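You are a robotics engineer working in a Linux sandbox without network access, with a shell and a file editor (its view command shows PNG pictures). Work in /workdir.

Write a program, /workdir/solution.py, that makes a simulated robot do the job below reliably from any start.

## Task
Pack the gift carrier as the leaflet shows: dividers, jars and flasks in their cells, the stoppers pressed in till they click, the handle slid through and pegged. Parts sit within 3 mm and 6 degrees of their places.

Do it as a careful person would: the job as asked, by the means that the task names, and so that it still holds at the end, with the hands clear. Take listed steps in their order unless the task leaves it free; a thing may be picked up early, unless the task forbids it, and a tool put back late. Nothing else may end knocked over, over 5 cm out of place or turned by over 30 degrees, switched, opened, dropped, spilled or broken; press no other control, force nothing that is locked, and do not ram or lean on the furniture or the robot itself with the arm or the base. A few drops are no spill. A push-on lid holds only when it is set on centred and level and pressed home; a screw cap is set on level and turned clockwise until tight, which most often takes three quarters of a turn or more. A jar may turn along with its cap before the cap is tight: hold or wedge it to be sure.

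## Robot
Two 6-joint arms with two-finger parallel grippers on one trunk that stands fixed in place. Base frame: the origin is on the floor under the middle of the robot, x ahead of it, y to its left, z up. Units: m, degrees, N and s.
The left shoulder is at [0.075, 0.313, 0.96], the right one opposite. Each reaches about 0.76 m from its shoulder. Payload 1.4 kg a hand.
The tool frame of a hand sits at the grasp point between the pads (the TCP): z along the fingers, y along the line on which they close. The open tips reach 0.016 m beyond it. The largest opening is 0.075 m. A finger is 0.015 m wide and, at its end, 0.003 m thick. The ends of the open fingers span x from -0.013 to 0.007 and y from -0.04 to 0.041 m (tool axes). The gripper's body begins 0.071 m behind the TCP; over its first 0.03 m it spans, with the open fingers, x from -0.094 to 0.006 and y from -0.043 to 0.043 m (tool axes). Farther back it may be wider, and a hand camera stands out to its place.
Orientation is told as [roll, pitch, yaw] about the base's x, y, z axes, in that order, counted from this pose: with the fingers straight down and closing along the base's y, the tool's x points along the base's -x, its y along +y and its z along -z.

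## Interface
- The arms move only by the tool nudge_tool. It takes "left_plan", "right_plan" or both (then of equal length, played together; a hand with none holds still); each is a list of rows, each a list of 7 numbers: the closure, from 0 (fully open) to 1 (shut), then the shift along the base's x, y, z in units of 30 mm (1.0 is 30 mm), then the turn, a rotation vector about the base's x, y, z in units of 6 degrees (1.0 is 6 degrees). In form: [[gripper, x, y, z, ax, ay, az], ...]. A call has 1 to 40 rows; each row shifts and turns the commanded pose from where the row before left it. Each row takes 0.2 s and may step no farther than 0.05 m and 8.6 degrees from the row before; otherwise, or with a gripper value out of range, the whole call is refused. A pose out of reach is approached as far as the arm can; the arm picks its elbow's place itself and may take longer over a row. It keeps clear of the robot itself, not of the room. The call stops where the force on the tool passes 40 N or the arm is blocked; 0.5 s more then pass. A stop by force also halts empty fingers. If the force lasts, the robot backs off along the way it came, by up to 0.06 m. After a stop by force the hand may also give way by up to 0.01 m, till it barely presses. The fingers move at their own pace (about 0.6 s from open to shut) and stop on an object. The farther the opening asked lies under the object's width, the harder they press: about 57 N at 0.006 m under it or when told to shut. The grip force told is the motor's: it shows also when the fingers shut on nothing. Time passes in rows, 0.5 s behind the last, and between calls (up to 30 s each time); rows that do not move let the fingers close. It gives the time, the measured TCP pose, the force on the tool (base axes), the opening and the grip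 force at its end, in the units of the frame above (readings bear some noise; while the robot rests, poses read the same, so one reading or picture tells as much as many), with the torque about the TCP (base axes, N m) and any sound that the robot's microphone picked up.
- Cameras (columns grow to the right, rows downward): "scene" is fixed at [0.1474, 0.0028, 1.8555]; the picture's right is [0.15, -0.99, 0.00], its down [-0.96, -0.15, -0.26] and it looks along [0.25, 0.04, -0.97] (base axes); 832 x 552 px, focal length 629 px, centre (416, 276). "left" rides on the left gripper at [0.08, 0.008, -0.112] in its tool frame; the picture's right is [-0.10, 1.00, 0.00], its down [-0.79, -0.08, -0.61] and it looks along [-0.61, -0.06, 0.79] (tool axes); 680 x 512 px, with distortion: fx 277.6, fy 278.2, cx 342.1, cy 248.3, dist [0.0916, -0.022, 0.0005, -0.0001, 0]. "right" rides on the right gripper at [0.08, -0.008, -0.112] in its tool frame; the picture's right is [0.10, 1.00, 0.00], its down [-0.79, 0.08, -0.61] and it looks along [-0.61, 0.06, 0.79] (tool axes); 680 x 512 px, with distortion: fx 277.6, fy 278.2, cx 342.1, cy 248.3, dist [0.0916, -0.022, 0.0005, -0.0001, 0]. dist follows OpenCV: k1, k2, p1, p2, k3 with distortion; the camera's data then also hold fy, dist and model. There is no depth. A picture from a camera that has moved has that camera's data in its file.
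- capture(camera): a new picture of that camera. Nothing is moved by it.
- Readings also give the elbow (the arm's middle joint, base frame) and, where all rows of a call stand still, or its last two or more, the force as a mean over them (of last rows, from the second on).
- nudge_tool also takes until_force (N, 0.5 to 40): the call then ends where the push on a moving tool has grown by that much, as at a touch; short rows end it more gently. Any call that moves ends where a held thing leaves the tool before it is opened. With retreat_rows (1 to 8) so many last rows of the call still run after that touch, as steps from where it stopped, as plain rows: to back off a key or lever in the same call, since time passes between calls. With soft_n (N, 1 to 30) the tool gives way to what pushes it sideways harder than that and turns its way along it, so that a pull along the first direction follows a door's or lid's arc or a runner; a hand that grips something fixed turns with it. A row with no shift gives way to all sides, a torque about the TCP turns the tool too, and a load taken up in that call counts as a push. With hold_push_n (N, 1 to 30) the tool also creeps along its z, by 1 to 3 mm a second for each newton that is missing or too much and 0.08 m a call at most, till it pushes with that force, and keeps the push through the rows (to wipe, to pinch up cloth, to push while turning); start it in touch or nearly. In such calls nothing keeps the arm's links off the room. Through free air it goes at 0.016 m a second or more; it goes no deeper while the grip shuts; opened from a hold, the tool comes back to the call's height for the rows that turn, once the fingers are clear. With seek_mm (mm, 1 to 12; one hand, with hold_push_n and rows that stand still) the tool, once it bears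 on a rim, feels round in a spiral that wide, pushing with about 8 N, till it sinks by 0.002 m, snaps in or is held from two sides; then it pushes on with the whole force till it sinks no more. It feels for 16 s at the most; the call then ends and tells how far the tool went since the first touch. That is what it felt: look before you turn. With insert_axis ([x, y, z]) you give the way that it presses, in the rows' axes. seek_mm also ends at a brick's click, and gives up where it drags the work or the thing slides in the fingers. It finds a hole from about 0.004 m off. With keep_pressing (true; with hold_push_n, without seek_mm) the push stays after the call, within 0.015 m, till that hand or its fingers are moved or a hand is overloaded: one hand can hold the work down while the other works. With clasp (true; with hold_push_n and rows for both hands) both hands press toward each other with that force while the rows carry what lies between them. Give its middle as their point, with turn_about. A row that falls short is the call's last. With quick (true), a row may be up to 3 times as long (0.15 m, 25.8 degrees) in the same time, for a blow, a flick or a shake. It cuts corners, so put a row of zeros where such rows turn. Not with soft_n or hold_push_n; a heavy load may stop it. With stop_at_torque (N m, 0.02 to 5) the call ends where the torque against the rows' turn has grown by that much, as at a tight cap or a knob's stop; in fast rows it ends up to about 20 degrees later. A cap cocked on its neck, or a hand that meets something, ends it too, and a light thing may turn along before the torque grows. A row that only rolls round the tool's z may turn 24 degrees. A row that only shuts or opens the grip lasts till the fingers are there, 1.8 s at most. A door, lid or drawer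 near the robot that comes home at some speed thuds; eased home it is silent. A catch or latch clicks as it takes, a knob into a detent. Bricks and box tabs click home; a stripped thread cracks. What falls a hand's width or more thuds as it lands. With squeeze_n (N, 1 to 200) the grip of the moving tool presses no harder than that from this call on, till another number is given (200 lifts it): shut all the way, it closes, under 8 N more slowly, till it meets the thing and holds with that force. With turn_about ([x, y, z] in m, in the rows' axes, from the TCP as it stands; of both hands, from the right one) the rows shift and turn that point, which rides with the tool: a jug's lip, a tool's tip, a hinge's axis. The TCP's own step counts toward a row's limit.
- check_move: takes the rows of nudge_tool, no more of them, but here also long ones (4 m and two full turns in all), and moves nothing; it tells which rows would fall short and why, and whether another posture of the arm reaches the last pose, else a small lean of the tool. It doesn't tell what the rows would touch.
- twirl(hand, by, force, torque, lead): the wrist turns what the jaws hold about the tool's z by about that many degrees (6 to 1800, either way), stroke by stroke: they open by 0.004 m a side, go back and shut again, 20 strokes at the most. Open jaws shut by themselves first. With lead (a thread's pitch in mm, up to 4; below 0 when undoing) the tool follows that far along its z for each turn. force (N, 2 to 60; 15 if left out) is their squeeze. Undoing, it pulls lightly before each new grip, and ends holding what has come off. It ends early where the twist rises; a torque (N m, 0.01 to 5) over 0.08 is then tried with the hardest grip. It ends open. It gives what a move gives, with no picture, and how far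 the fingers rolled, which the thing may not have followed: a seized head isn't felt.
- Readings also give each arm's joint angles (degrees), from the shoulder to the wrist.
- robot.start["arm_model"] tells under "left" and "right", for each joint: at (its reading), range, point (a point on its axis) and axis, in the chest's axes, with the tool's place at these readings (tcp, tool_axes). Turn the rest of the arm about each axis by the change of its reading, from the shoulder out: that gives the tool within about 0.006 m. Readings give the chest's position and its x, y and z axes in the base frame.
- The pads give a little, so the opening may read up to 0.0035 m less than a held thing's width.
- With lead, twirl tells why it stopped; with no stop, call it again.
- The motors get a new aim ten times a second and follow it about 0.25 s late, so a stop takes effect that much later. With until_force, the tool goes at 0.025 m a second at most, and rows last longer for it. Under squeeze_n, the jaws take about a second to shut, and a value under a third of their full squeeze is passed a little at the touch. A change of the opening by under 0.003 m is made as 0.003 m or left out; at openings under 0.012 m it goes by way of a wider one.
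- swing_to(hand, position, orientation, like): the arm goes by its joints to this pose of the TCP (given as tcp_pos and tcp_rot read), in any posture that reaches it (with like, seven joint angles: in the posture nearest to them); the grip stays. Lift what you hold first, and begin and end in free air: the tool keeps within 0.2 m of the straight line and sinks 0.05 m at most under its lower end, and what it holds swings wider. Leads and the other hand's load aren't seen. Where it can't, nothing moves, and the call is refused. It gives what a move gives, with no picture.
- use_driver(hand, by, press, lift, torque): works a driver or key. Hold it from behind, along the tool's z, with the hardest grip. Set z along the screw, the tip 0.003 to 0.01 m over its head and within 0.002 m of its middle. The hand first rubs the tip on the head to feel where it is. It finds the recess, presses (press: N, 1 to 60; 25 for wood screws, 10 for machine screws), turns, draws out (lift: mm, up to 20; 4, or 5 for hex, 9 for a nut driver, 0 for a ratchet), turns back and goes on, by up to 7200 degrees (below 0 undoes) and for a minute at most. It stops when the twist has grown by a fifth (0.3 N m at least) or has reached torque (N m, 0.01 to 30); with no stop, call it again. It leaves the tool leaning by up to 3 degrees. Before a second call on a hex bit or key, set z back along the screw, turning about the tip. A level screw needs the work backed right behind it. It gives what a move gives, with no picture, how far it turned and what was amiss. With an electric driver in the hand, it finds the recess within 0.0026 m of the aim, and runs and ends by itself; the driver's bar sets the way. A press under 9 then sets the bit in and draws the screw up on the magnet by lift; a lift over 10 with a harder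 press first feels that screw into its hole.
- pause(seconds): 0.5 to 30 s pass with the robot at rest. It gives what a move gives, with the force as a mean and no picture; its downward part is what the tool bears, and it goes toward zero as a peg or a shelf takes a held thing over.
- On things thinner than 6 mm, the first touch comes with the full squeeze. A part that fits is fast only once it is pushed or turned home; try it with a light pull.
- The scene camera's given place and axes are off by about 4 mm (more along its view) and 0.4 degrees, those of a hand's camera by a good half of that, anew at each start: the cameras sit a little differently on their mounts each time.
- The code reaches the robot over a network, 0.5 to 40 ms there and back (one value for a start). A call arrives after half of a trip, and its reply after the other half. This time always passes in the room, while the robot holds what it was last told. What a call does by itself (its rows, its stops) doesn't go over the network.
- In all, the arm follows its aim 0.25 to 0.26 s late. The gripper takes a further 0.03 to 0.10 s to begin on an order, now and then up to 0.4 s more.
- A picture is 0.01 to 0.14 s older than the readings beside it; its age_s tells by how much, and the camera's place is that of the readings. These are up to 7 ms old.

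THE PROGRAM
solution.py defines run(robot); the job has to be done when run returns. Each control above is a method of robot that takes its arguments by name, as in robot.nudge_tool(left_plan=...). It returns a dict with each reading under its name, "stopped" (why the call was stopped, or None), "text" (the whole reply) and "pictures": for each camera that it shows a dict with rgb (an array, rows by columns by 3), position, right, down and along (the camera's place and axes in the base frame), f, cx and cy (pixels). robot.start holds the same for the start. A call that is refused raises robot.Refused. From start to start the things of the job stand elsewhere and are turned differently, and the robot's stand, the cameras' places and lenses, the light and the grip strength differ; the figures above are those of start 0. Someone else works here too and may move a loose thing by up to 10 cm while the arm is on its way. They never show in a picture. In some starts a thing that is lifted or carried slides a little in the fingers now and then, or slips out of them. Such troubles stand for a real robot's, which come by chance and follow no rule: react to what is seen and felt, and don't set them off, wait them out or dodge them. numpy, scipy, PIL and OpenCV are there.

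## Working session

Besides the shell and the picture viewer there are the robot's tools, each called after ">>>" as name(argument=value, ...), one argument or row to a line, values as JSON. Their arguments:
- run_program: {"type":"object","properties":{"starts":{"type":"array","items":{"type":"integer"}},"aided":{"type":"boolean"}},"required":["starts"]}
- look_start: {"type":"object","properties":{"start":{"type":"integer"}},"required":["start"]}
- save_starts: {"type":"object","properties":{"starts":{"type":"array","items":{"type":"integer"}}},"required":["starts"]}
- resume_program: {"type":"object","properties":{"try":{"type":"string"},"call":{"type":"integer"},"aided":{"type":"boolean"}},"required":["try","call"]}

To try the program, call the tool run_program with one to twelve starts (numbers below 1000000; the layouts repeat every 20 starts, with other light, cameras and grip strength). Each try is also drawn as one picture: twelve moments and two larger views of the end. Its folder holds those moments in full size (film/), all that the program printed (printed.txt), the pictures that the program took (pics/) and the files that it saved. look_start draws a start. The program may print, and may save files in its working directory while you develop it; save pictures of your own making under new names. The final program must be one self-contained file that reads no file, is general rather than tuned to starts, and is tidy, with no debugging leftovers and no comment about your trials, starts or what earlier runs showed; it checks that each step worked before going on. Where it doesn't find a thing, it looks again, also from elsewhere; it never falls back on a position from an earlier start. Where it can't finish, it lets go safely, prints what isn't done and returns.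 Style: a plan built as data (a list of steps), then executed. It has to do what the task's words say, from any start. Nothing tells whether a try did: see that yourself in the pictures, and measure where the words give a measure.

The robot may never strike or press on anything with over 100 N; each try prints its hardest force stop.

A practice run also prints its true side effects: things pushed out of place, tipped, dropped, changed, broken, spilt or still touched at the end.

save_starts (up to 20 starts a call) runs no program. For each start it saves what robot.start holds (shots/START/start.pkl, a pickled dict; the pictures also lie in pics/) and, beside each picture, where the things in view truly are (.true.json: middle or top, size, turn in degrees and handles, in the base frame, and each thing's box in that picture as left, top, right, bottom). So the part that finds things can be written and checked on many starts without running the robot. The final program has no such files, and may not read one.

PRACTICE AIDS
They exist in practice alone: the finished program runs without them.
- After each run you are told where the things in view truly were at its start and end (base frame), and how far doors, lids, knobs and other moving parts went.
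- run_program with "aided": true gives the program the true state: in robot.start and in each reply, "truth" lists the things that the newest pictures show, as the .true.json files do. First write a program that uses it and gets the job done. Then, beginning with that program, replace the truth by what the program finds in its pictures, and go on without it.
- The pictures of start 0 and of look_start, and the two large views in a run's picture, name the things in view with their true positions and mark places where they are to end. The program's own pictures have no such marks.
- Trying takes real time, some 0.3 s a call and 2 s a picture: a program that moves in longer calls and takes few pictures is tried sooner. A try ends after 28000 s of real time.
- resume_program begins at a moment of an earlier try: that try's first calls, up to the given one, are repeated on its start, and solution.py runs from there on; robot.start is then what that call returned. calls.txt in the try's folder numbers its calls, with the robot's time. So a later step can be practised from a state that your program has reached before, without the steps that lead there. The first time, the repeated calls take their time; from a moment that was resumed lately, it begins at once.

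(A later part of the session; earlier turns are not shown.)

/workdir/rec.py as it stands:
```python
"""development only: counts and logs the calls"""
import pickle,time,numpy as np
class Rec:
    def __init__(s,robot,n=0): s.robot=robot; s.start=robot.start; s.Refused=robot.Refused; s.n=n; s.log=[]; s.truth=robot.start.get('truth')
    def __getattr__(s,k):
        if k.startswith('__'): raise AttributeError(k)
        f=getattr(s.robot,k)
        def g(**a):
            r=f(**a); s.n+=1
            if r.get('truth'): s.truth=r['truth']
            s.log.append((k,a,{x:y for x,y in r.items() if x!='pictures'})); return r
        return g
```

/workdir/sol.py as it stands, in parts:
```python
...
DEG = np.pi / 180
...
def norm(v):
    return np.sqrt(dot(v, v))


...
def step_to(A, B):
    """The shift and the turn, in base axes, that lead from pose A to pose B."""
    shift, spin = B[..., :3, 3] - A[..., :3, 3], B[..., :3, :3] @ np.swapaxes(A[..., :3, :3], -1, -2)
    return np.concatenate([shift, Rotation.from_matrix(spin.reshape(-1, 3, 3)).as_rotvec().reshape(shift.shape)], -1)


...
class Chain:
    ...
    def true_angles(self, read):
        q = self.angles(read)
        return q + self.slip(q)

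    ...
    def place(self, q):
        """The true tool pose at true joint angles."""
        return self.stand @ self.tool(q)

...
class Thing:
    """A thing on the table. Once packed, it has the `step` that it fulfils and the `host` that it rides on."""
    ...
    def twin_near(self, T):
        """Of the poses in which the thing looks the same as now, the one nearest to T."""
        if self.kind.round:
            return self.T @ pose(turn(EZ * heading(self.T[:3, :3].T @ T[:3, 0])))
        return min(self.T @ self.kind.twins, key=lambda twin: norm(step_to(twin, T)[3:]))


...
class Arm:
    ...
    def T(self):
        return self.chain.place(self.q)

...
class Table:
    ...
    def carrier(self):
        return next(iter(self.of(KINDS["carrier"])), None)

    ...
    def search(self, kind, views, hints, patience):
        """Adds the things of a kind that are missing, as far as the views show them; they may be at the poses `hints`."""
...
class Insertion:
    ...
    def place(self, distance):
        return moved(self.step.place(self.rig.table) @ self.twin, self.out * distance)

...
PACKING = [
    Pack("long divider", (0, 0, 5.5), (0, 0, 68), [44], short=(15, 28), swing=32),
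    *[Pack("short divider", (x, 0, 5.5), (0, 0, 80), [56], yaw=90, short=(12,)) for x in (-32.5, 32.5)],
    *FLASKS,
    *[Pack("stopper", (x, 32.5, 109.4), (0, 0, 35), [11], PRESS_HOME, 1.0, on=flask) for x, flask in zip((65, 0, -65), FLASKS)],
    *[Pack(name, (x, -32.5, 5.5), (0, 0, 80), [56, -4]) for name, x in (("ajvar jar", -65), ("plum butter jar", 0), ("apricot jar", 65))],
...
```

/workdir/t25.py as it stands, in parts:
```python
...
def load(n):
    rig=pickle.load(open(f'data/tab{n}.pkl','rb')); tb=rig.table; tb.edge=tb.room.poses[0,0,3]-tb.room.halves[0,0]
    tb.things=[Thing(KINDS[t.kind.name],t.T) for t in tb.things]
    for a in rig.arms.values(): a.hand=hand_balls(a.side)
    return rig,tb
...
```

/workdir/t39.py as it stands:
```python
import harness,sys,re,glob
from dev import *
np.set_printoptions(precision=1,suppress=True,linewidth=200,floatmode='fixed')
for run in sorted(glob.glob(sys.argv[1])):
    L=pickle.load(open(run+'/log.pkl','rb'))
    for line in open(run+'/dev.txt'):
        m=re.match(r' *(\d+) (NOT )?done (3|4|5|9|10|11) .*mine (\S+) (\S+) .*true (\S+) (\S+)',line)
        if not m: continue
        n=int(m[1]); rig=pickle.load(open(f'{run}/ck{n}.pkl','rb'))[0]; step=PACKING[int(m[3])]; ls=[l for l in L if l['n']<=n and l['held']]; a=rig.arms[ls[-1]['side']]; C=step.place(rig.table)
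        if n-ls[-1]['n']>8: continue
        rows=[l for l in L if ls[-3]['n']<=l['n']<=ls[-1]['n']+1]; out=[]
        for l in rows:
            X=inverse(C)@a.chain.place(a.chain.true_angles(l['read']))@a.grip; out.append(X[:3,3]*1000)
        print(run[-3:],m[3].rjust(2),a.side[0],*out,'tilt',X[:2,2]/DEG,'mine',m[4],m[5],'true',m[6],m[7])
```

```bash
cd /workdir; OMP_NUM_THREADS=1 python t39.py 'runs/025*' | cut -c1-170
```

```text
rt0  3 l [0.5 0.8 4.1] [-0.4 -1.1 -0.3] [-0.7 -0.8 -0.6] [ 1.7  0.2 -2.9] tilt [-0.4 -0.4] mine -0.9 0.2 true -0.9 0.3
rt0  4 l [ 0.8 -1.2  2.2] [-0.4 -1.2 -0.1] [-0.5 -0.4 -0.5] [ 1.4  3.0 -0.3] tilt [-0.4 -0.3] mine 1.5 0.3 true 2.1 0.4
rt0  5 l [-0.7 -0.6  2.3] [-0.6  1.0  0.5] [ 0.1  1.4 -0.0] [ 0.7  1.4 -0.0] tilt [-0.0 -0.3] mine -1.1 2.2 true 0.1 1.8
rt0  5 l [-0.2  0.9  4.4] [-0.4  0.7 -0.4] [ 0.4  0.6 -0.7] [-0.0  0.2 -1.1] tilt [-0.2  0.1] mine 0.3 1.1 true 0.1 2.8
rt0  9 l [0.8 1.2 3.5] [0.2 0.2 0.3] [ 0.1  0.3 -0.0] [-2.4  1.8 -1.2] tilt [ 0.6 -0.3] mine -1.6 1.4 true -2.2 1.8
rt0 10 l [-0.5 -0.2  2.6] [-0.3  0.1 -0.1] [-0.0 -0.3 -0.2] [ 0.2  0.3 -0.5] tilt [-0.2 -0.2] mine -0.6 0.4 true -0.2 0.5
rt0 11 l [ 0.8 -1.5  3.0] [ 1.3 -1.3  0.2] [ 1.3 -1.3  0.1] [6.4 4.0 1.0] tilt [-0.9 -0.8] mine -0.7 -0.1 true -0.2 -0.8
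t10  3 l [ 0.3 -0.1  3.3] [0.6 0.3 0.4] [ 1.0 -0.1  0.2] [ 3.1 -1.4 -0.4] tilt [-0.6  0.2] mine 1.2 -0.2 true 2.5 -0.7
t10  4 l [-0.1  0.1  3.1] [-0.1 -0.1  0.1] [-0.2 -0.2 -0.1] [ 0.1  2.3 -0.6] tilt [-0.0 -0.4] mine 0.9 -0.4 true 1.5 0.5
t10  5 l [ 1.1 -0.5  2.8] [ 1.4 -0.7 -0.6] [ 1.3 -0.4 -1.1] [ 1.8  0.6 -1.1] tilt [-0.2 -0.1] mine 0.7 0.1 true 1.5 0.6
t10  9 l [0.7 0.4 3.1] [-0.0  0.7  0.0] [-0.0  0.4 -0.1] [-1.9  0.7 -1.3] tilt [ 0.5 -0.1] mine -0.3 0.2 true 0.3 0.6
t10 10 l [-1.1 -0.1  3.6] [-0.9 -0.4 -0.4] [-1.1 -0.3 -0.6] [ 1.2  2.7 -1.4] tilt [-0.4 -0.5] mine -1.1 0.1 true -0.7 0.5
t10 11 l [ 1.2 -0.2  3.5] [ 0.3 -0.1  0.3] [ 0.7 -0.5 -0.0] [6.5 4.3 1.5] tilt [-1.0 -0.9] mine -1.3 0.1 true -0.6 0.4
t12  3 l [ 0.4 -0.9  4.7] [ 0.2 -0.5 -0.2] [ 0.1 -0.3 -1.1] [4.9 0.4 1.4] tilt [-1.0 -0.0] mine 0.7 -0.5 true 1.3 0.7
t12  4 l [0.2 0.3 2.6] [-0.3  0.3 -0.7] [-0.3  0.3 -0.7] [ 1.2  1.5 -1.0] tilt [-0.3 -0.4] mine -1.1 -0.3 true -1.7 0.5
t12  5 l [ 0.4 -0.2  3.9] [ 0.6  0.2 -0.3] [ 0.7  0.5 -0.7] [ 1.1  0.8 -1.4] tilt [-0.1 -0.1] mine 0.4 2.2 true 1.3 1.4
t12  5 l [0.5 0.6 4.0] [ 0.0 -1.1 -0.2] [-0.4 -1.1 -0.2] [-0.2  0.2 -0.2] tilt [-0.1 -0.2] mine -0.3 -0.3 true -0.7 0.4
t12  9 l [ 0.6 -2.0  3.2] [ 0.8 -2.0 -0.8] [ 0.7 -2.1 -0.9] [ 0.3 -1.5 -0.8] tilt [-0.1 -0.1] mine -1.1 -0.5 true -0.5 0.4
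t12 10 l [-1.1  0.1  3.3] [-1.4 -0.4 -1.1] [-1.1 -0.5 -1.2] [ 0.2  0.6 -1.7] tilt [-0.2 -0.2] mine 0.3 -2.3 true 0.5 -0.5
t12 10 l [-1.5  0.3  4.8] [-0.8  0.9 -0.3] [-0.7  1.0 -0.4] [-1.3  1.8 -1.7] tilt [ 0.1 -0.0] mine -0.5 1.4 true 0.4 1.5
t12 11 l [ 0.4 -0.1  3.0] [0.6 0.2 0.1] [ 0.6  0.2 -0.0] [4.5 2.3 1.0] tilt [-0.7 -0.5] mine -1.1 0.5 true -0.5 0.6
t13  3 l [-0.4  0.3  3.1] [-0.1 -0.6  0.1] [-0.1 -0.7 -0.2] [ 4.7  1.3 -0.1] tilt [-1.1 -0.2] mine 1.1 -0.9 true 0.0 -1.8
t13  4 l [-0.3 -0.1  3.7] [-0.5 -0.2 -0.2] [-0.5 -0.3 -0.2] [ 0.3 -0.5  0.5] tilt [-0.2 -0.1] mine 0.2 0.4 true 0.1 0.5
t13  5 l [-1.1 -0.7  2.4] [0.1 1.1 0.2] [ 0.2  0.9 -0.5] [ 1.4  1.8 -1.1] tilt [-0.1 -0.5] mine 0.3 1.8 true 0.1 1.8
t13  9 l [-0.3  0.2  3.6] [-0.6  1.0 -0.4] [-0.5  0.9 -0.4] [-0.1  0.7 -0.3] tilt [-0.3  0.1] mine -2.3 1.3 true -2.2 1.8
t13  9 l [ 1.9 -0.5  3.1] [ 0.3 -0.7 -0.6] [ 0.3 -0.7 -0.8] [ 1.4 -1.1 -0.7] tilt [-0.3  0.1] mine 0.4 -0.9 true 0.7 -0.3
t13 10 l [-0.4  0.1  3.2] [-0.6  0.0 -0.5] [-0.7  0.1 -0.5] [ 0.7 -0.1 -1.1] tilt [-0.3  0.2] mine -1.0 0.0 true -1.2 0.5
t13 11 l [ 1.6 -0.7  3.8] [ 1.0 -0.6  0.4] [ 0.8 -0.5  0.2] [5.8 4.7 0.6] tilt [-0.6 -0.9] mine -0.8 -0.5 true -1.2 -0.7
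rt2  3 l [-1.0 -1.2  3.5] [1.1 0.6 0.5] [ 2.1  0.3 -0.5] [4.1 1.5 0.1] tilt [-0.8 -0.2] mine 0.7 0.6 true 1.1 1.2
rt2  4 l [-0.0  0.7  4.0] [-1.2 -0.9 -0.3] [-1.0 -1.3 -0.7] [-1.3 -1.2 -0.4] tilt [0.2 0.1] mine -0.8 -0.8 true -1.0 -0.4
rt2  5 l [0.9 1.3 4.3] [0.7 0.7 0.9] [ 0.5  0.8 -1.3] [-0.5  3.0  0.8] tilt [ 0.4 -1.3] mine 1.0 2.0 true 1.1 2.7
rt2  5 l [ 1.9 -0.8  3.7] [ 1.6 -0.6  0.4] [ 1.7 -0.4  0.2] [ 2.4 -1.0  0.0] tilt [-0.1 -0.0] mine 3.0 -0.8 true 3.0 -0.3
rt2  5 l [-0.7  0.6  2.9] [-1.3  0.3 -0.3] [-1.8  0.8 -0.5] [-1.3  0.7 -1.4] tilt [ 0.2 -0.0] mine 0.2 0.8 true -0.0 -0.2
rt2  3 r [0.6 1.0 4.9] [ 1.7 -0.3 -0.1] [ 1.5 -0.3 -0.3] [ 0.5 -0.6  0.6] tilt [ 0.2 -0.0] mine 0.4 -0.8 true 0.1 0.2
rt2  9 l [ 0.5 -1.5  3.8] [ 1.4 -0.7  0.5] [ 0.1  0.4 -0.2] [ 0.9 -0.1  0.1] tilt [-0.3  0.1] mine -0.3 0.8 true 0.8 0.7
rt2 10 l [ 1.7 -0.3  3.2] [ 0.7 -1.6 -0.3] [ 0.7 -1.5 -0.5] [ 0.2 -1.1 -0.3] tilt [ 0.1 -0.1] mine -0.9 -0.6 true -0.2 -0.5
rt2 11 l [-0.2 -1.0  2.9] [-1.0 -1.4  0.3] [-0.9 -1.5  0.1] [5.7 4.1 1.5] tilt [-1.0 -0.8] mine -1.4 -1.4 true -1.2 0.2
rt6  3 l [0.8 0.2 3.6] [-0.0 -0.9  0.2] [ 0.2 -1.0  0.1] [ 2.7 -0.3 -0.5] tilt [-0.5  0.2] mine 0.6 -1.6 true 0.6 -1.9
rt6  4 l [ 0.5 -0.3  3.8] [-0.5 -1.0 -0.0] [-0.1 -1.4 -0.1] [ 1.1  0.2 -2.2] tilt [-0.3 -0.2] mine 0.1 -0.9 true 0.6 -0.5
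rt6  5 l [ 0.4 -0.2  2.1] [ 0.5  0.2 -0.2] [-0.4  1.0 -0.2] [-1.8  4.3  1.6] tilt [ 0.1 -1.4] mine -0.3 1.9 true 0.6 1.9
rt6  5 l [ 0.0 -0.6  4.0] [ 0.0 -0.2  0.2] [ 0.3  0.1 -1.0] [-0.1  1.3 -0.9] tilt [0.0 0.1] mine 0.1 0.1 true -1.0 -1.2
rt6  9 l [ 0.8 -0.3  2.9] [ 0.5 -1.0  0.4] [-0.4 -0.8  0.2] [ 1.3 -0.6 -0.8] tilt [-0.0 -0.0] mine -0.6 -0.3 true -0.3 -1.2
rt6 10 l [-0.4  1.3  4.0] [0.4 2.1 0.3] [1.3 3.1 0.1] [4.9 8.2 3.7] tilt [-1.1 -1.3] mine 1.0 2.9 true -0.1 2.5
rt6 10 l [ 1.0 -1.1  4.4] [-0.0 -1.8 -0.4] [-0.5 -1.1 -1.0] [ 1.6  1.0 -0.2] tilt [-0.2 -0.1] mine -0.4 -0.5 true -0.2 -0.5
rt6 11 l [ 1.2 -0.9  4.3] [ 0.4 -0.7  0.3] [ 1.1 -1.9  0.0] [6.6 4.9 0.9] tilt [-1.1 -1.0] mine -0.1 -0.7 true -0.2 0.2
rt9  3 l [1.8 0.5 6.0] [-0.4 -0.6 -0.0] [-0.3 -0.5 -0.2] [3.9 1.8 0.3] tilt [-0.8 -0.2] mine -0.6 -0.0 true -0.3 0.2
rt9  4 l [0.2 0.2 3.3] [ 1.0 -1.4 -0.0] [ 0.9 -0.8 -0.2] [ 1.8 -0.3 -0.0] tilt [-0.3 -0.2] mine 2.1 -0.3 true 1.6 -0.5
rt9  5 l [-0.4 -0.1  3.7] [-0.9 -0.2  0.3] [-0.2 -0.5  0.1] [ 1.6  0.7 -1.9] tilt [-0.1 -0.1] mine 0.2 0.1 true 0.5 -0.1
rt9  9 l [ 0.9 -1.0  3.3] [ 1.0 -0.5  0.5] [ 1.1 -0.5  0.1] [ 0.5  0.3 -1.3] tilt [-0.0  0.0] mine 1.0 -0.3 true 1.2 0.8
rt9 10 l [ 0.0 -0.9  2.7] [-1.3 -1.0  0.1] [-0.8 -1.3 -0.4] [ 0.7 -0.5 -0.4] tilt [-0.1 -0.3] mine -1.0 -0.3 true -0.8 -0.5
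rt9 11 l [ 1.7 -0.0  3.7] [-0.1 -0.8  0.4] [-0.3 -0.5  0.2] [4.8 3.6 1.4] tilt [-0.9 -0.7] mine -0.3 -0.4 true -0.8 -0.9
```

```bash
cd /workdir; cat > t42.py <<'E'
import re,glob,sys,numpy as np
R={}
for f in glob.glob(sys.argv[1]+'/dev.txt'):
    prev=''
    for l in open(f):
        m=re.search(r'fit (.+?) ([lrs]+) (\d\.\d\d) n(\d+) d',l)
        if m and m[4]!='0':
            ctx='survey' if len(m[2])>3 else 'pick' if ' pick ' in prev else 'one' if len(m[2])==1 else 'two'
            t=re.search(r'tilt (\d+)/(\d+)',l); bad=bool(t and abs(int(t[1])-int(t[2]))>9 and 'handle' not in l)
            e=re.search(r'err (\S+) (\S+) (\S+)',l); bad|=bool(e and np.linalg.norm([float(x) for x in e.groups()])>7)
            R.setdefault((m[1].split()[-1],ctx),[]).append((float(m[3]),bad))
        prev=l
for k in sorted(R):
    a=np.array(R[k]); g=a[a[:,1]==0,0]; print(k,len(g),np.round(np.percentile(g,[0,5,25,50]),2) if len(g) else '','bad',a[a[:,1]==1,0])
E
python t42.py 'runs/02[2-5]_*'; awk '/STEP 8 /,/STEP 9 /' runs/025_start6/dev.txt | grep -v "fit .* [lrs]\{6,8\} " | tail -32 | cut -c1-200
```

```text
('carrier', 'pick') 16 [0.69 0.69 0.72 0.78] bad []
('carrier', 'survey') 17 [0.6  0.62 0.64 0.67] bad []
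('carrier', 'two') 682 [0.45 0.55 0.62 0.66] bad []
('divider', 'pick') 49 [0.55 0.59 0.69 0.74] bad [0.65 0.6 ]
('divider', 'survey') 19 [0.59 0.64 0.68 0.72] bad []
('divider', 'two') 116 [0.53 0.6  0.7  0.74] bad []
('flask', 'one') 4 [0.56 0.56 0.57 0.63] bad []
('flask', 'pick') 71 [0.45 0.49 0.56 0.61] bad []
('flask', 'survey') 25 [0.5  0.5  0.52 0.53] bad []
('flask', 'two') 314 [0.42 0.5  0.56 0.61] bad []
('handle', 'pick') 11 [0.59 0.62 0.7  0.72] bad []
('handle', 'survey') 16 [0.68 0.68 0.69 0.7 ] bad []
('handle', 'two') 94 [0.53 0.69 0.77 0.79] bad []
('jar', 'one') 4 [0.56 0.57 0.6  0.64] bad []
('jar', 'pick') 46 [0.61 0.64 0.71 0.74] bad []
('jar', 'survey') 40 [0.52 0.57 0.6  0.65] bad []
('jar', 'two') 142 [0.56 0.6  0.65 0.68] bad []
('peg', 'one') 7 [0.72 0.74 0.8  0.86] bad []
('peg', 'pick') 19 [0.66 0.7  0.78 0.82] bad [0.84]
('peg', 'survey') 31 [0.6  0.62 0.64 0.69] bad []
('peg', 'two') 44 [0.68 0.7  0.74 0.76] bad []
('stopper', 'one') 6 [0.63 0.64 0.68 0.76] bad [0.6  0.42 0.54]
('stopper', 'pick') 50 [0.55 0.6  0.73 0.8 ] bad [0.39 0.5  0.45]
('stopper', 'survey') 31 [0.56 0.66 0.69 0.73] bad [0.39 0.46]
('stopper', 'two') 81 [0.64 0.73 0.76 0.79] bad [0.57 0.52 0.42]
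 482    fit stopper l 0.00 n0 d 0.0 0.0 0.0 0.0 0.0 0.0 err 3.1 -10.3 3.5 tilt 110/66 BAD
 482 TROUBLE Lost the stopper is not where it was best_fit<locate<put_down<fetch
Trying again: the stopper is not where it was
 483 NOT done 8 t 752 real 710 
 483 STEP -2 finding the parts
 532 done -2 t 848 real 784 
 532 STEP 8 the stopper at -65 mm 
 532  pick stopper left at 327.0 557.2 774.4 up -0.23 grip 10.5 0.0 25.3 lean 63 tilt 41 cost 1.9 play 7.5
 534    fit stopper l 0.45 n76 d 0.7 -2.1 -0.2 -5.1 -4.3 -2.2 err 1.5 -5.8 1.7 tilt 97/66 BAD
 540    creep l 2.6/-3 0.9/1 1.2/1 0.7/0 0.6/1 1.1/0 lead 1.4 -1.5 -3.3 F -0.9 -1.4 2.3
 541    opening 23.8 57.7
 547    fit carrier lr 0.55 n338 d 0.8 -1.9 -0.1 0.0 -0.0 -0.4 
 547    fit flask lr 0.60 n223 d -0.7 0.7 0.0 -0.0 0.3 0.0 err 0.4 1.1 -0.4 tilt 0/0
 547    fit stopper lr 0.42 n85 d 1.1 -0.3 -10.2 2.4 -4.5 -0.1 err -1.6 -3.5 -4.3 tilt 5/33 BAD
 563    creep l 1.3/-1 1.6/3 0.8/2 0.7/1 0.5g-0 0.4g0 1.6g4 2.9g6 1.6/-5 1.7/-2 0.6/-0 1.3/4 lead 0.9 -1.1 -6.5 F -1.8 0.0 4.8
 583    send l -> None ['heard: snap'] F -1.3 -0.8 23.9
 584    press -3.1,-1.8/6/-6N -2.3,-0.4/6/-5N -1.9,0.6/5/-9N -0.6,0.5/5/-7N -0.4,-0.2/5/-8N -0.3,-0.4/5/-8N -0.8,-0.9/4/-13N -1.4,-1.0/4/-14N -1.7,-0.7/4/-13N -1.4,-0.0/4/-16N -0.9,-0.3/4/-16N -1.9,-1
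 587    fit carrier lr 0.61 n506 d 0.0 1.4 -0.1 -0.0 0.0 0.1 
 587    fit flask lr 0.72 n422 d 1.0 1.9 0.2 -0.0 -0.2 -0.0 err 0.3 -0.9 -0.2 tilt 0/0
 588 done 8 t 932 real 852 mine -2.8 2.3 -0.1 | true -3.8 1.9 0.1 tilt 0
 588 STEP 5 the flask at -65 mm fr
 588  pick flask left at 403.2 125.5 823.2 up 1.00 grip 0.5 0.0 100.1 lean -7 tilt 7 cost 0.2 play 7.5
 590    fit flask l 0.85 n104 d 1.0 2.5 -0.6 0.2 -0.2 -0.0 err 1.3 1.6 -0.8 tilt 0/0
 596    creep l 1.8/3 0.5/1 1.5/1 1.1/0 2.1/1 1.0/-0 lead 0.4 -2.9 -2.7 F 0.4 -0.1 1.9
 597    opening 23.8 57.4
 602    fit carrier lr 0.55 n824 d 1.7 -0.5 -0.1 0.0 -0.0 -0.1 
 602    fit flask lr 0.69 n173 d -0.4 0.2 2.3 -0.5 0.0 0.0 err 0.5 -0.2 -0.7 tilt 1/1
 607    creep l 2.1/2 2.2/2 1.3/1 0.8/1 0.5g0 lead 2.9 1.1 -2.4 F -0.9 1.1 0.6
 611    fit carrier lr 0.58 n829 d -0.6 0.6 0.0 -0.0 -0.0 0.1 
 611    fit flask lr 0.73 n325 d -0.5 0.5 -0.3 -0.5 -0.2 0.0 err 1.2 -1.1 -0.4 tilt 1/0
 612 done 5 t 968 real 880 mine 0.1 0.1 -0.3 | true -1.0 -1.2 -0.0 tilt 0
 612 STEP 9 the ajvar jar at -65 m
```

```bash
cd /workdir; cat mont.py; python - <<'E'
import cv2,numpy as np
from mont import mont
a=cv2.imread('runs/025_start2/ov_8_572.jpg')[:,:330]; b=cv2.imread('runs/025_start12/ov_1_134.jpg')[:,:620]
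h=max(a.shape[0],b.shape[0]); o=np.zeros((h,a.shape[1]+b.shape[1],3),np.uint8); o[:a.shape[0],:a.shape[1]]=a; o[:b.shape[0],a.shape[1]:]=b
cv2.imwrite('v/x.jpg',o)
E
```

```text
import cv2, numpy as np
def mont(ims,cols,path,scale=1.0,labels=None):
    ims=[cv2.resize(i,None,fx=scale,fy=scale,interpolation=cv2.INTER_AREA if scale<1 else cv2.INTER_CUBIC) if scale!=1 else i.copy() for i in ims]
    h=max(i.shape[0] for i in ims); w=max(i.shape[1] for i in ims)
    rows=(len(ims)+cols-1)//cols
    out=np.zeros((rows*h,cols*w,3),np.uint8)
    for k,i in enumerate(ims):
        i=np.ascontiguousarray(i)
        cv2.putText(i,str(labels[k] if labels else k),(3,15),0,0.5,(255,255,0),1)
        out[k//cols*h:k//cols*h+i.shape[0],k%cols*w:k%cols*w+i.shape[1]]=i
    cv2.imwrite(path,out[...,::-1])
```

View /workdir/v/x.jpg

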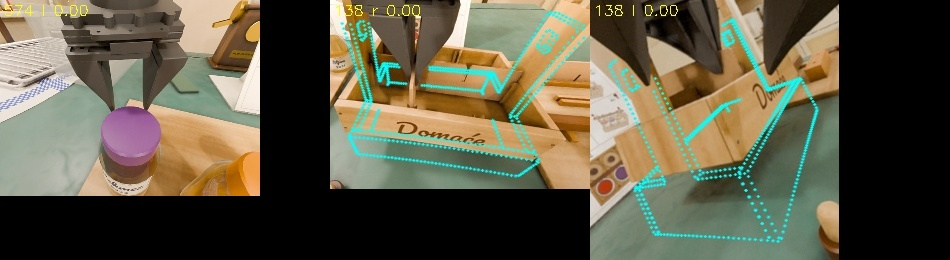

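```bash
cd /workdir; cat > t43.py <<'E'
import harness,sys,re,glob
from dev import *
np.set_printoptions(precision=1,suppress=True,linewidth=200,floatmode='fixed')
run,ck,k,lo,hi=sys.argv[1],sys.argv[2],*map(int,sys.argv[3:6])
L=pickle.load(open(run+'/log.pkl','rb')); rig=pickle.load(open(f'{run}/{ck}.pkl','rb'))[0]; C=rig.table.carrier.T; step=PACKING[k]; P=step.place(rig.table)
for l in L:
    if lo<=l['n']<=hi and l['held']:
        a=rig.arms[l['side']]; X=a.chain.place(a.chain.true_angles(l['read']))@a.grip; X=Thing(step.kind,X).twin_near(P)
        print(l['n'],C[:3,:3].T@(X[:3,3]-P[:3,3])*1000,C[:3,:3].T@step_to(P,X)[3:]/DEG,'F',C[:3,:3].T@l['F'],l['stopped'] or '')
E
OMP_NUM_THREADS=1 python t43.py runs/025_start12 tr130 1 119 135; sed -n 18,24p runs/025_start12/dev.txt | cut -c1-200; ls runs/025_start12/pics | sed -n 66,86p | tr '\n' ' '
```

```text
120 [ 0.9 -1.9 72.8] [-0.5 -0.2  0.9] F [-0.2  0.8  1.8] 
121 [-0.0  0.0 68.7] [-0.3  0.2  0.5] F [ 0.1 -0.6  2.1] 
122 [ 0.1 -0.8 63.2] [-0.2  0.0  0.1] F [-0.1 -0.6  1.2] 
123 [ 0.2  0.2 59.5] [-0.1  0.1  0.0] F [ 0.5 -0.7  2.0] 
124 [-1.0  0.4 57.4] [-0.1  0.2  0.0] F [-0.2 -0.3  1.2] 
125 [-0.4  1.3 53.3] [-0.1  0.2 -0.1] F [ 0.4 -1.4  1.5] 
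126 [-0.7 -0.2 48.8] [-0.1  0.1  0.0] F [ 2.3 -1.3  1.0] 
127 [-0.9  1.4 41.9] [-0.1  0.1 -0.1] F [ 0.4 -0.3  0.8] 
128 [ 0.5 -0.8 32.2] [ 0.1 -0.2  0.1] F [ 1.5 -4.6  9.9] 
129 [ 0.4  0.1 21.2] [ 0.0 -0.1 -0.1] F [ 2.4 -3.2  9.8] 
130 [ 0.4 -0.6 18.3] [ 0.1  0.1 -0.1] F [ 0.2 -2.2 22.1] 
132 [ 0.1 -0.6 17.9] [ 0.1  0.2 -0.1] F [ 0.5 -2.0 19.8] 
133 [-0.5 -0.1 20.5] [ 0.2  0.3 -0.1] F [-0.2 -0.7  4.0] 
134 [ 0.8 -1.6 76.8] [-0.9 -0.1  0.3] F [-3.0  2.1 -4.1] 
135 [ 0.2 -3.4 75.8] [-1.1 -0.1  0.4] F [-4.6  2.7 -1.9] 
  87    fit carrier rl 0.68 n960 d 1.6 -0.9 -0.8 0.0 -0.0 -0.1 
  87    fit long divider rl 0.87 n114 d 0.2 -0.2 -0.0 0.1 0.0 -0.2 err 1.0 0.1 0.0 tilt 0/0
  99    creep r 1.5/1 0.6/2 1.6/0 1.5/-0 0.5g-2 0.2g0 0.5g2 0.6g1 0.8g-0 0.4g0 0.8g0 0.2g0 lead 1.3 2.1 -3.1 F -1.9 -0.2 2.1
 103    fit carrier rl 0.66 n815 d 0.3 -0.2 -0.0 -0.0 -0.0 -0.2 
 103    fit long divider rl 0.69 n164 d -0.8 0.7 0.8 0.2 1.9 -0.0 err -1.1 -0.1 0.3 tilt 2/0
 104 done 0 t 202 real 223 mine -0.9 -1.2 0.8 | true -1.0 -0.0 0.5 tilt 0
 104 STEP 1 the short divider at -
097_right.png 098_left.json 098_left.png 106_right.json 106_right.png 107_left.json 107_left.png 123_right.json 123_right.png 124_left.json 124_left.png 128_right.json 128_right.png 141_right.json 141_right.png 142_left.json 142_left.png 162_right.json 162_right.png 163_left.json 163_left.png 
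```

View /workdir/runs/025_start12/ov_1_104.jpg

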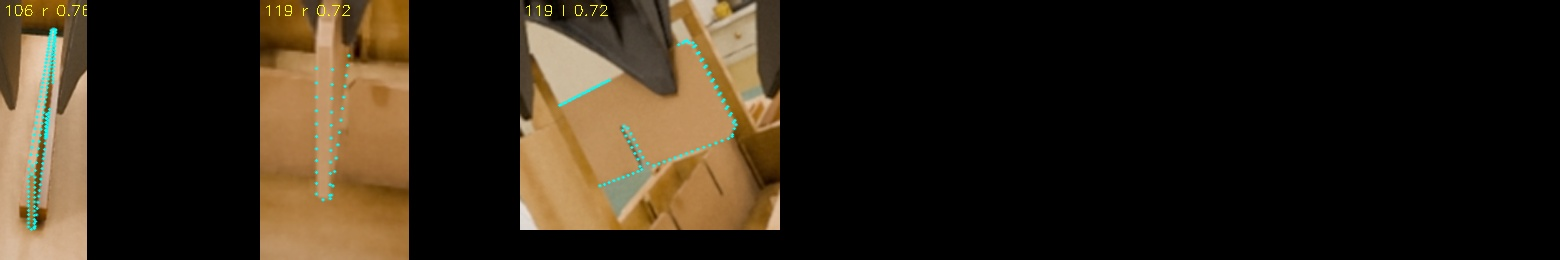

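```bash
cd /workdir; cat t31.py; OMP_NUM_THREADS=1 python t31.py runs/025_start1 287 299 | cut -c1-200; sed -n 294,299p runs/025_start1/calls.txt
```

```text
import pickle,sys,harness
from sol import *
np.set_printoptions(precision=1,suppress=True,linewidth=200)
L=pickle.load(open(sys.argv[1]+'/log.pkl','rb'))
U=np.r_[[1000]*3,[1/DEG]*3]
lo,hi=int(sys.argv[2]),int(sys.argv[3])
for l in L:
    if lo<=l['n']<=hi: print(l['n'],l['side'][0],'read',l['read'][:3,3]*1000,'aim-read',step_to(l['read'],l['aim'])*U,'sent',step_to(l['a0'],l['aims'][-1])*U if len(l['aims']) else '', 'F',l['F'],l['stopped'],list(l['o']))
288 r read [ 610.1 -304.5  856.5] aim-read [-1.   1.9 -1.9  0.5  0.1 -0. ] sent [ 6.   5.3 -9.9  0.1  0.2  0.1] F [0.4, -0.4, 1.2] None []
289 r read [ 611.4 -300.9  847. ] aim-read [-1.4  1.6 -2.   0.6 -0.  -0.4] sent [ 1.   3.3 -9.6  0.1  0.   0. ] F [-1.0, -0.5, 2.1] None []
290 r read [ 611.9 -300.   839.4] aim-read [-0.7  3.  -2.4  0.7  0.  -0.4] sent [ 1.2  2.3 -8.   0.1 -0.  -0.1] F [-0.2, -0.2, 1.9] None []
291 r read [ 613.7 -296.7  831.5] aim-read [-0.8  2.4 -1.5  0.7  0.  -0.5] sent [ 1.7  2.7 -7.   0.1  0.  -0.1] F [0.0, -0.8, 1.0] None []
292 r read [ 615.1 -295.4  826.1] aim-read [-1.   2.6 -1.5  0.7  0.1 -0.6] sent [ 1.2  1.5 -5.5  0.1 -0.  -0.1] F [-1.8, -0.9, 1.5] None []
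293 r read [ 616.  -294.2  822.7] aim-read [-1.2  2.5 -1.9  0.8  0.1 -0.7] sent [ 0.7  1.1 -3.7  0.1  0.  -0.1] F [-3.9, -1.1, 2.0] None []
294 r read [ 608.6 -295.   821.7] aim-read [ 6.2  3.3 -0.9  0.7 -1.5 -0.1] sent  F [5.1, -0.5, 7.4] None []
295 r read [ 613.8 -294.1  856.2] aim-read [ 1.   2.5  4.6  0.6 -0.6 -0.2] sent [-0.   0.1 40.  -0.   0.  -0. ] F [7.1, -0.1, 0.2] None []
296 r read [406.  -56.4 885. ] aim-read [-0.4  1.2 -0.2 -0.1 -0.5 -0.6] sent [-209.2  236.4   24.    -1.2   11.6  -32.8] F [1.3, -0.6, 2.7] None []
297 l read [347.8  62.7 903.8] aim-read [-0.6  3.2 -1.8 -0.4 -0.3  0.5] sent [  80.1 -396.4 -132.9  -40.6  -32.8    6.2] F [0.9, -0.5, 2.6] None []
294 595.4 s nudge_tool
295 597.2 s nudge_tool
296 602.8 s nudge_tool
297 607.3 s nudge_tool
298 607.3 s capture
299 607.4 s capture
```

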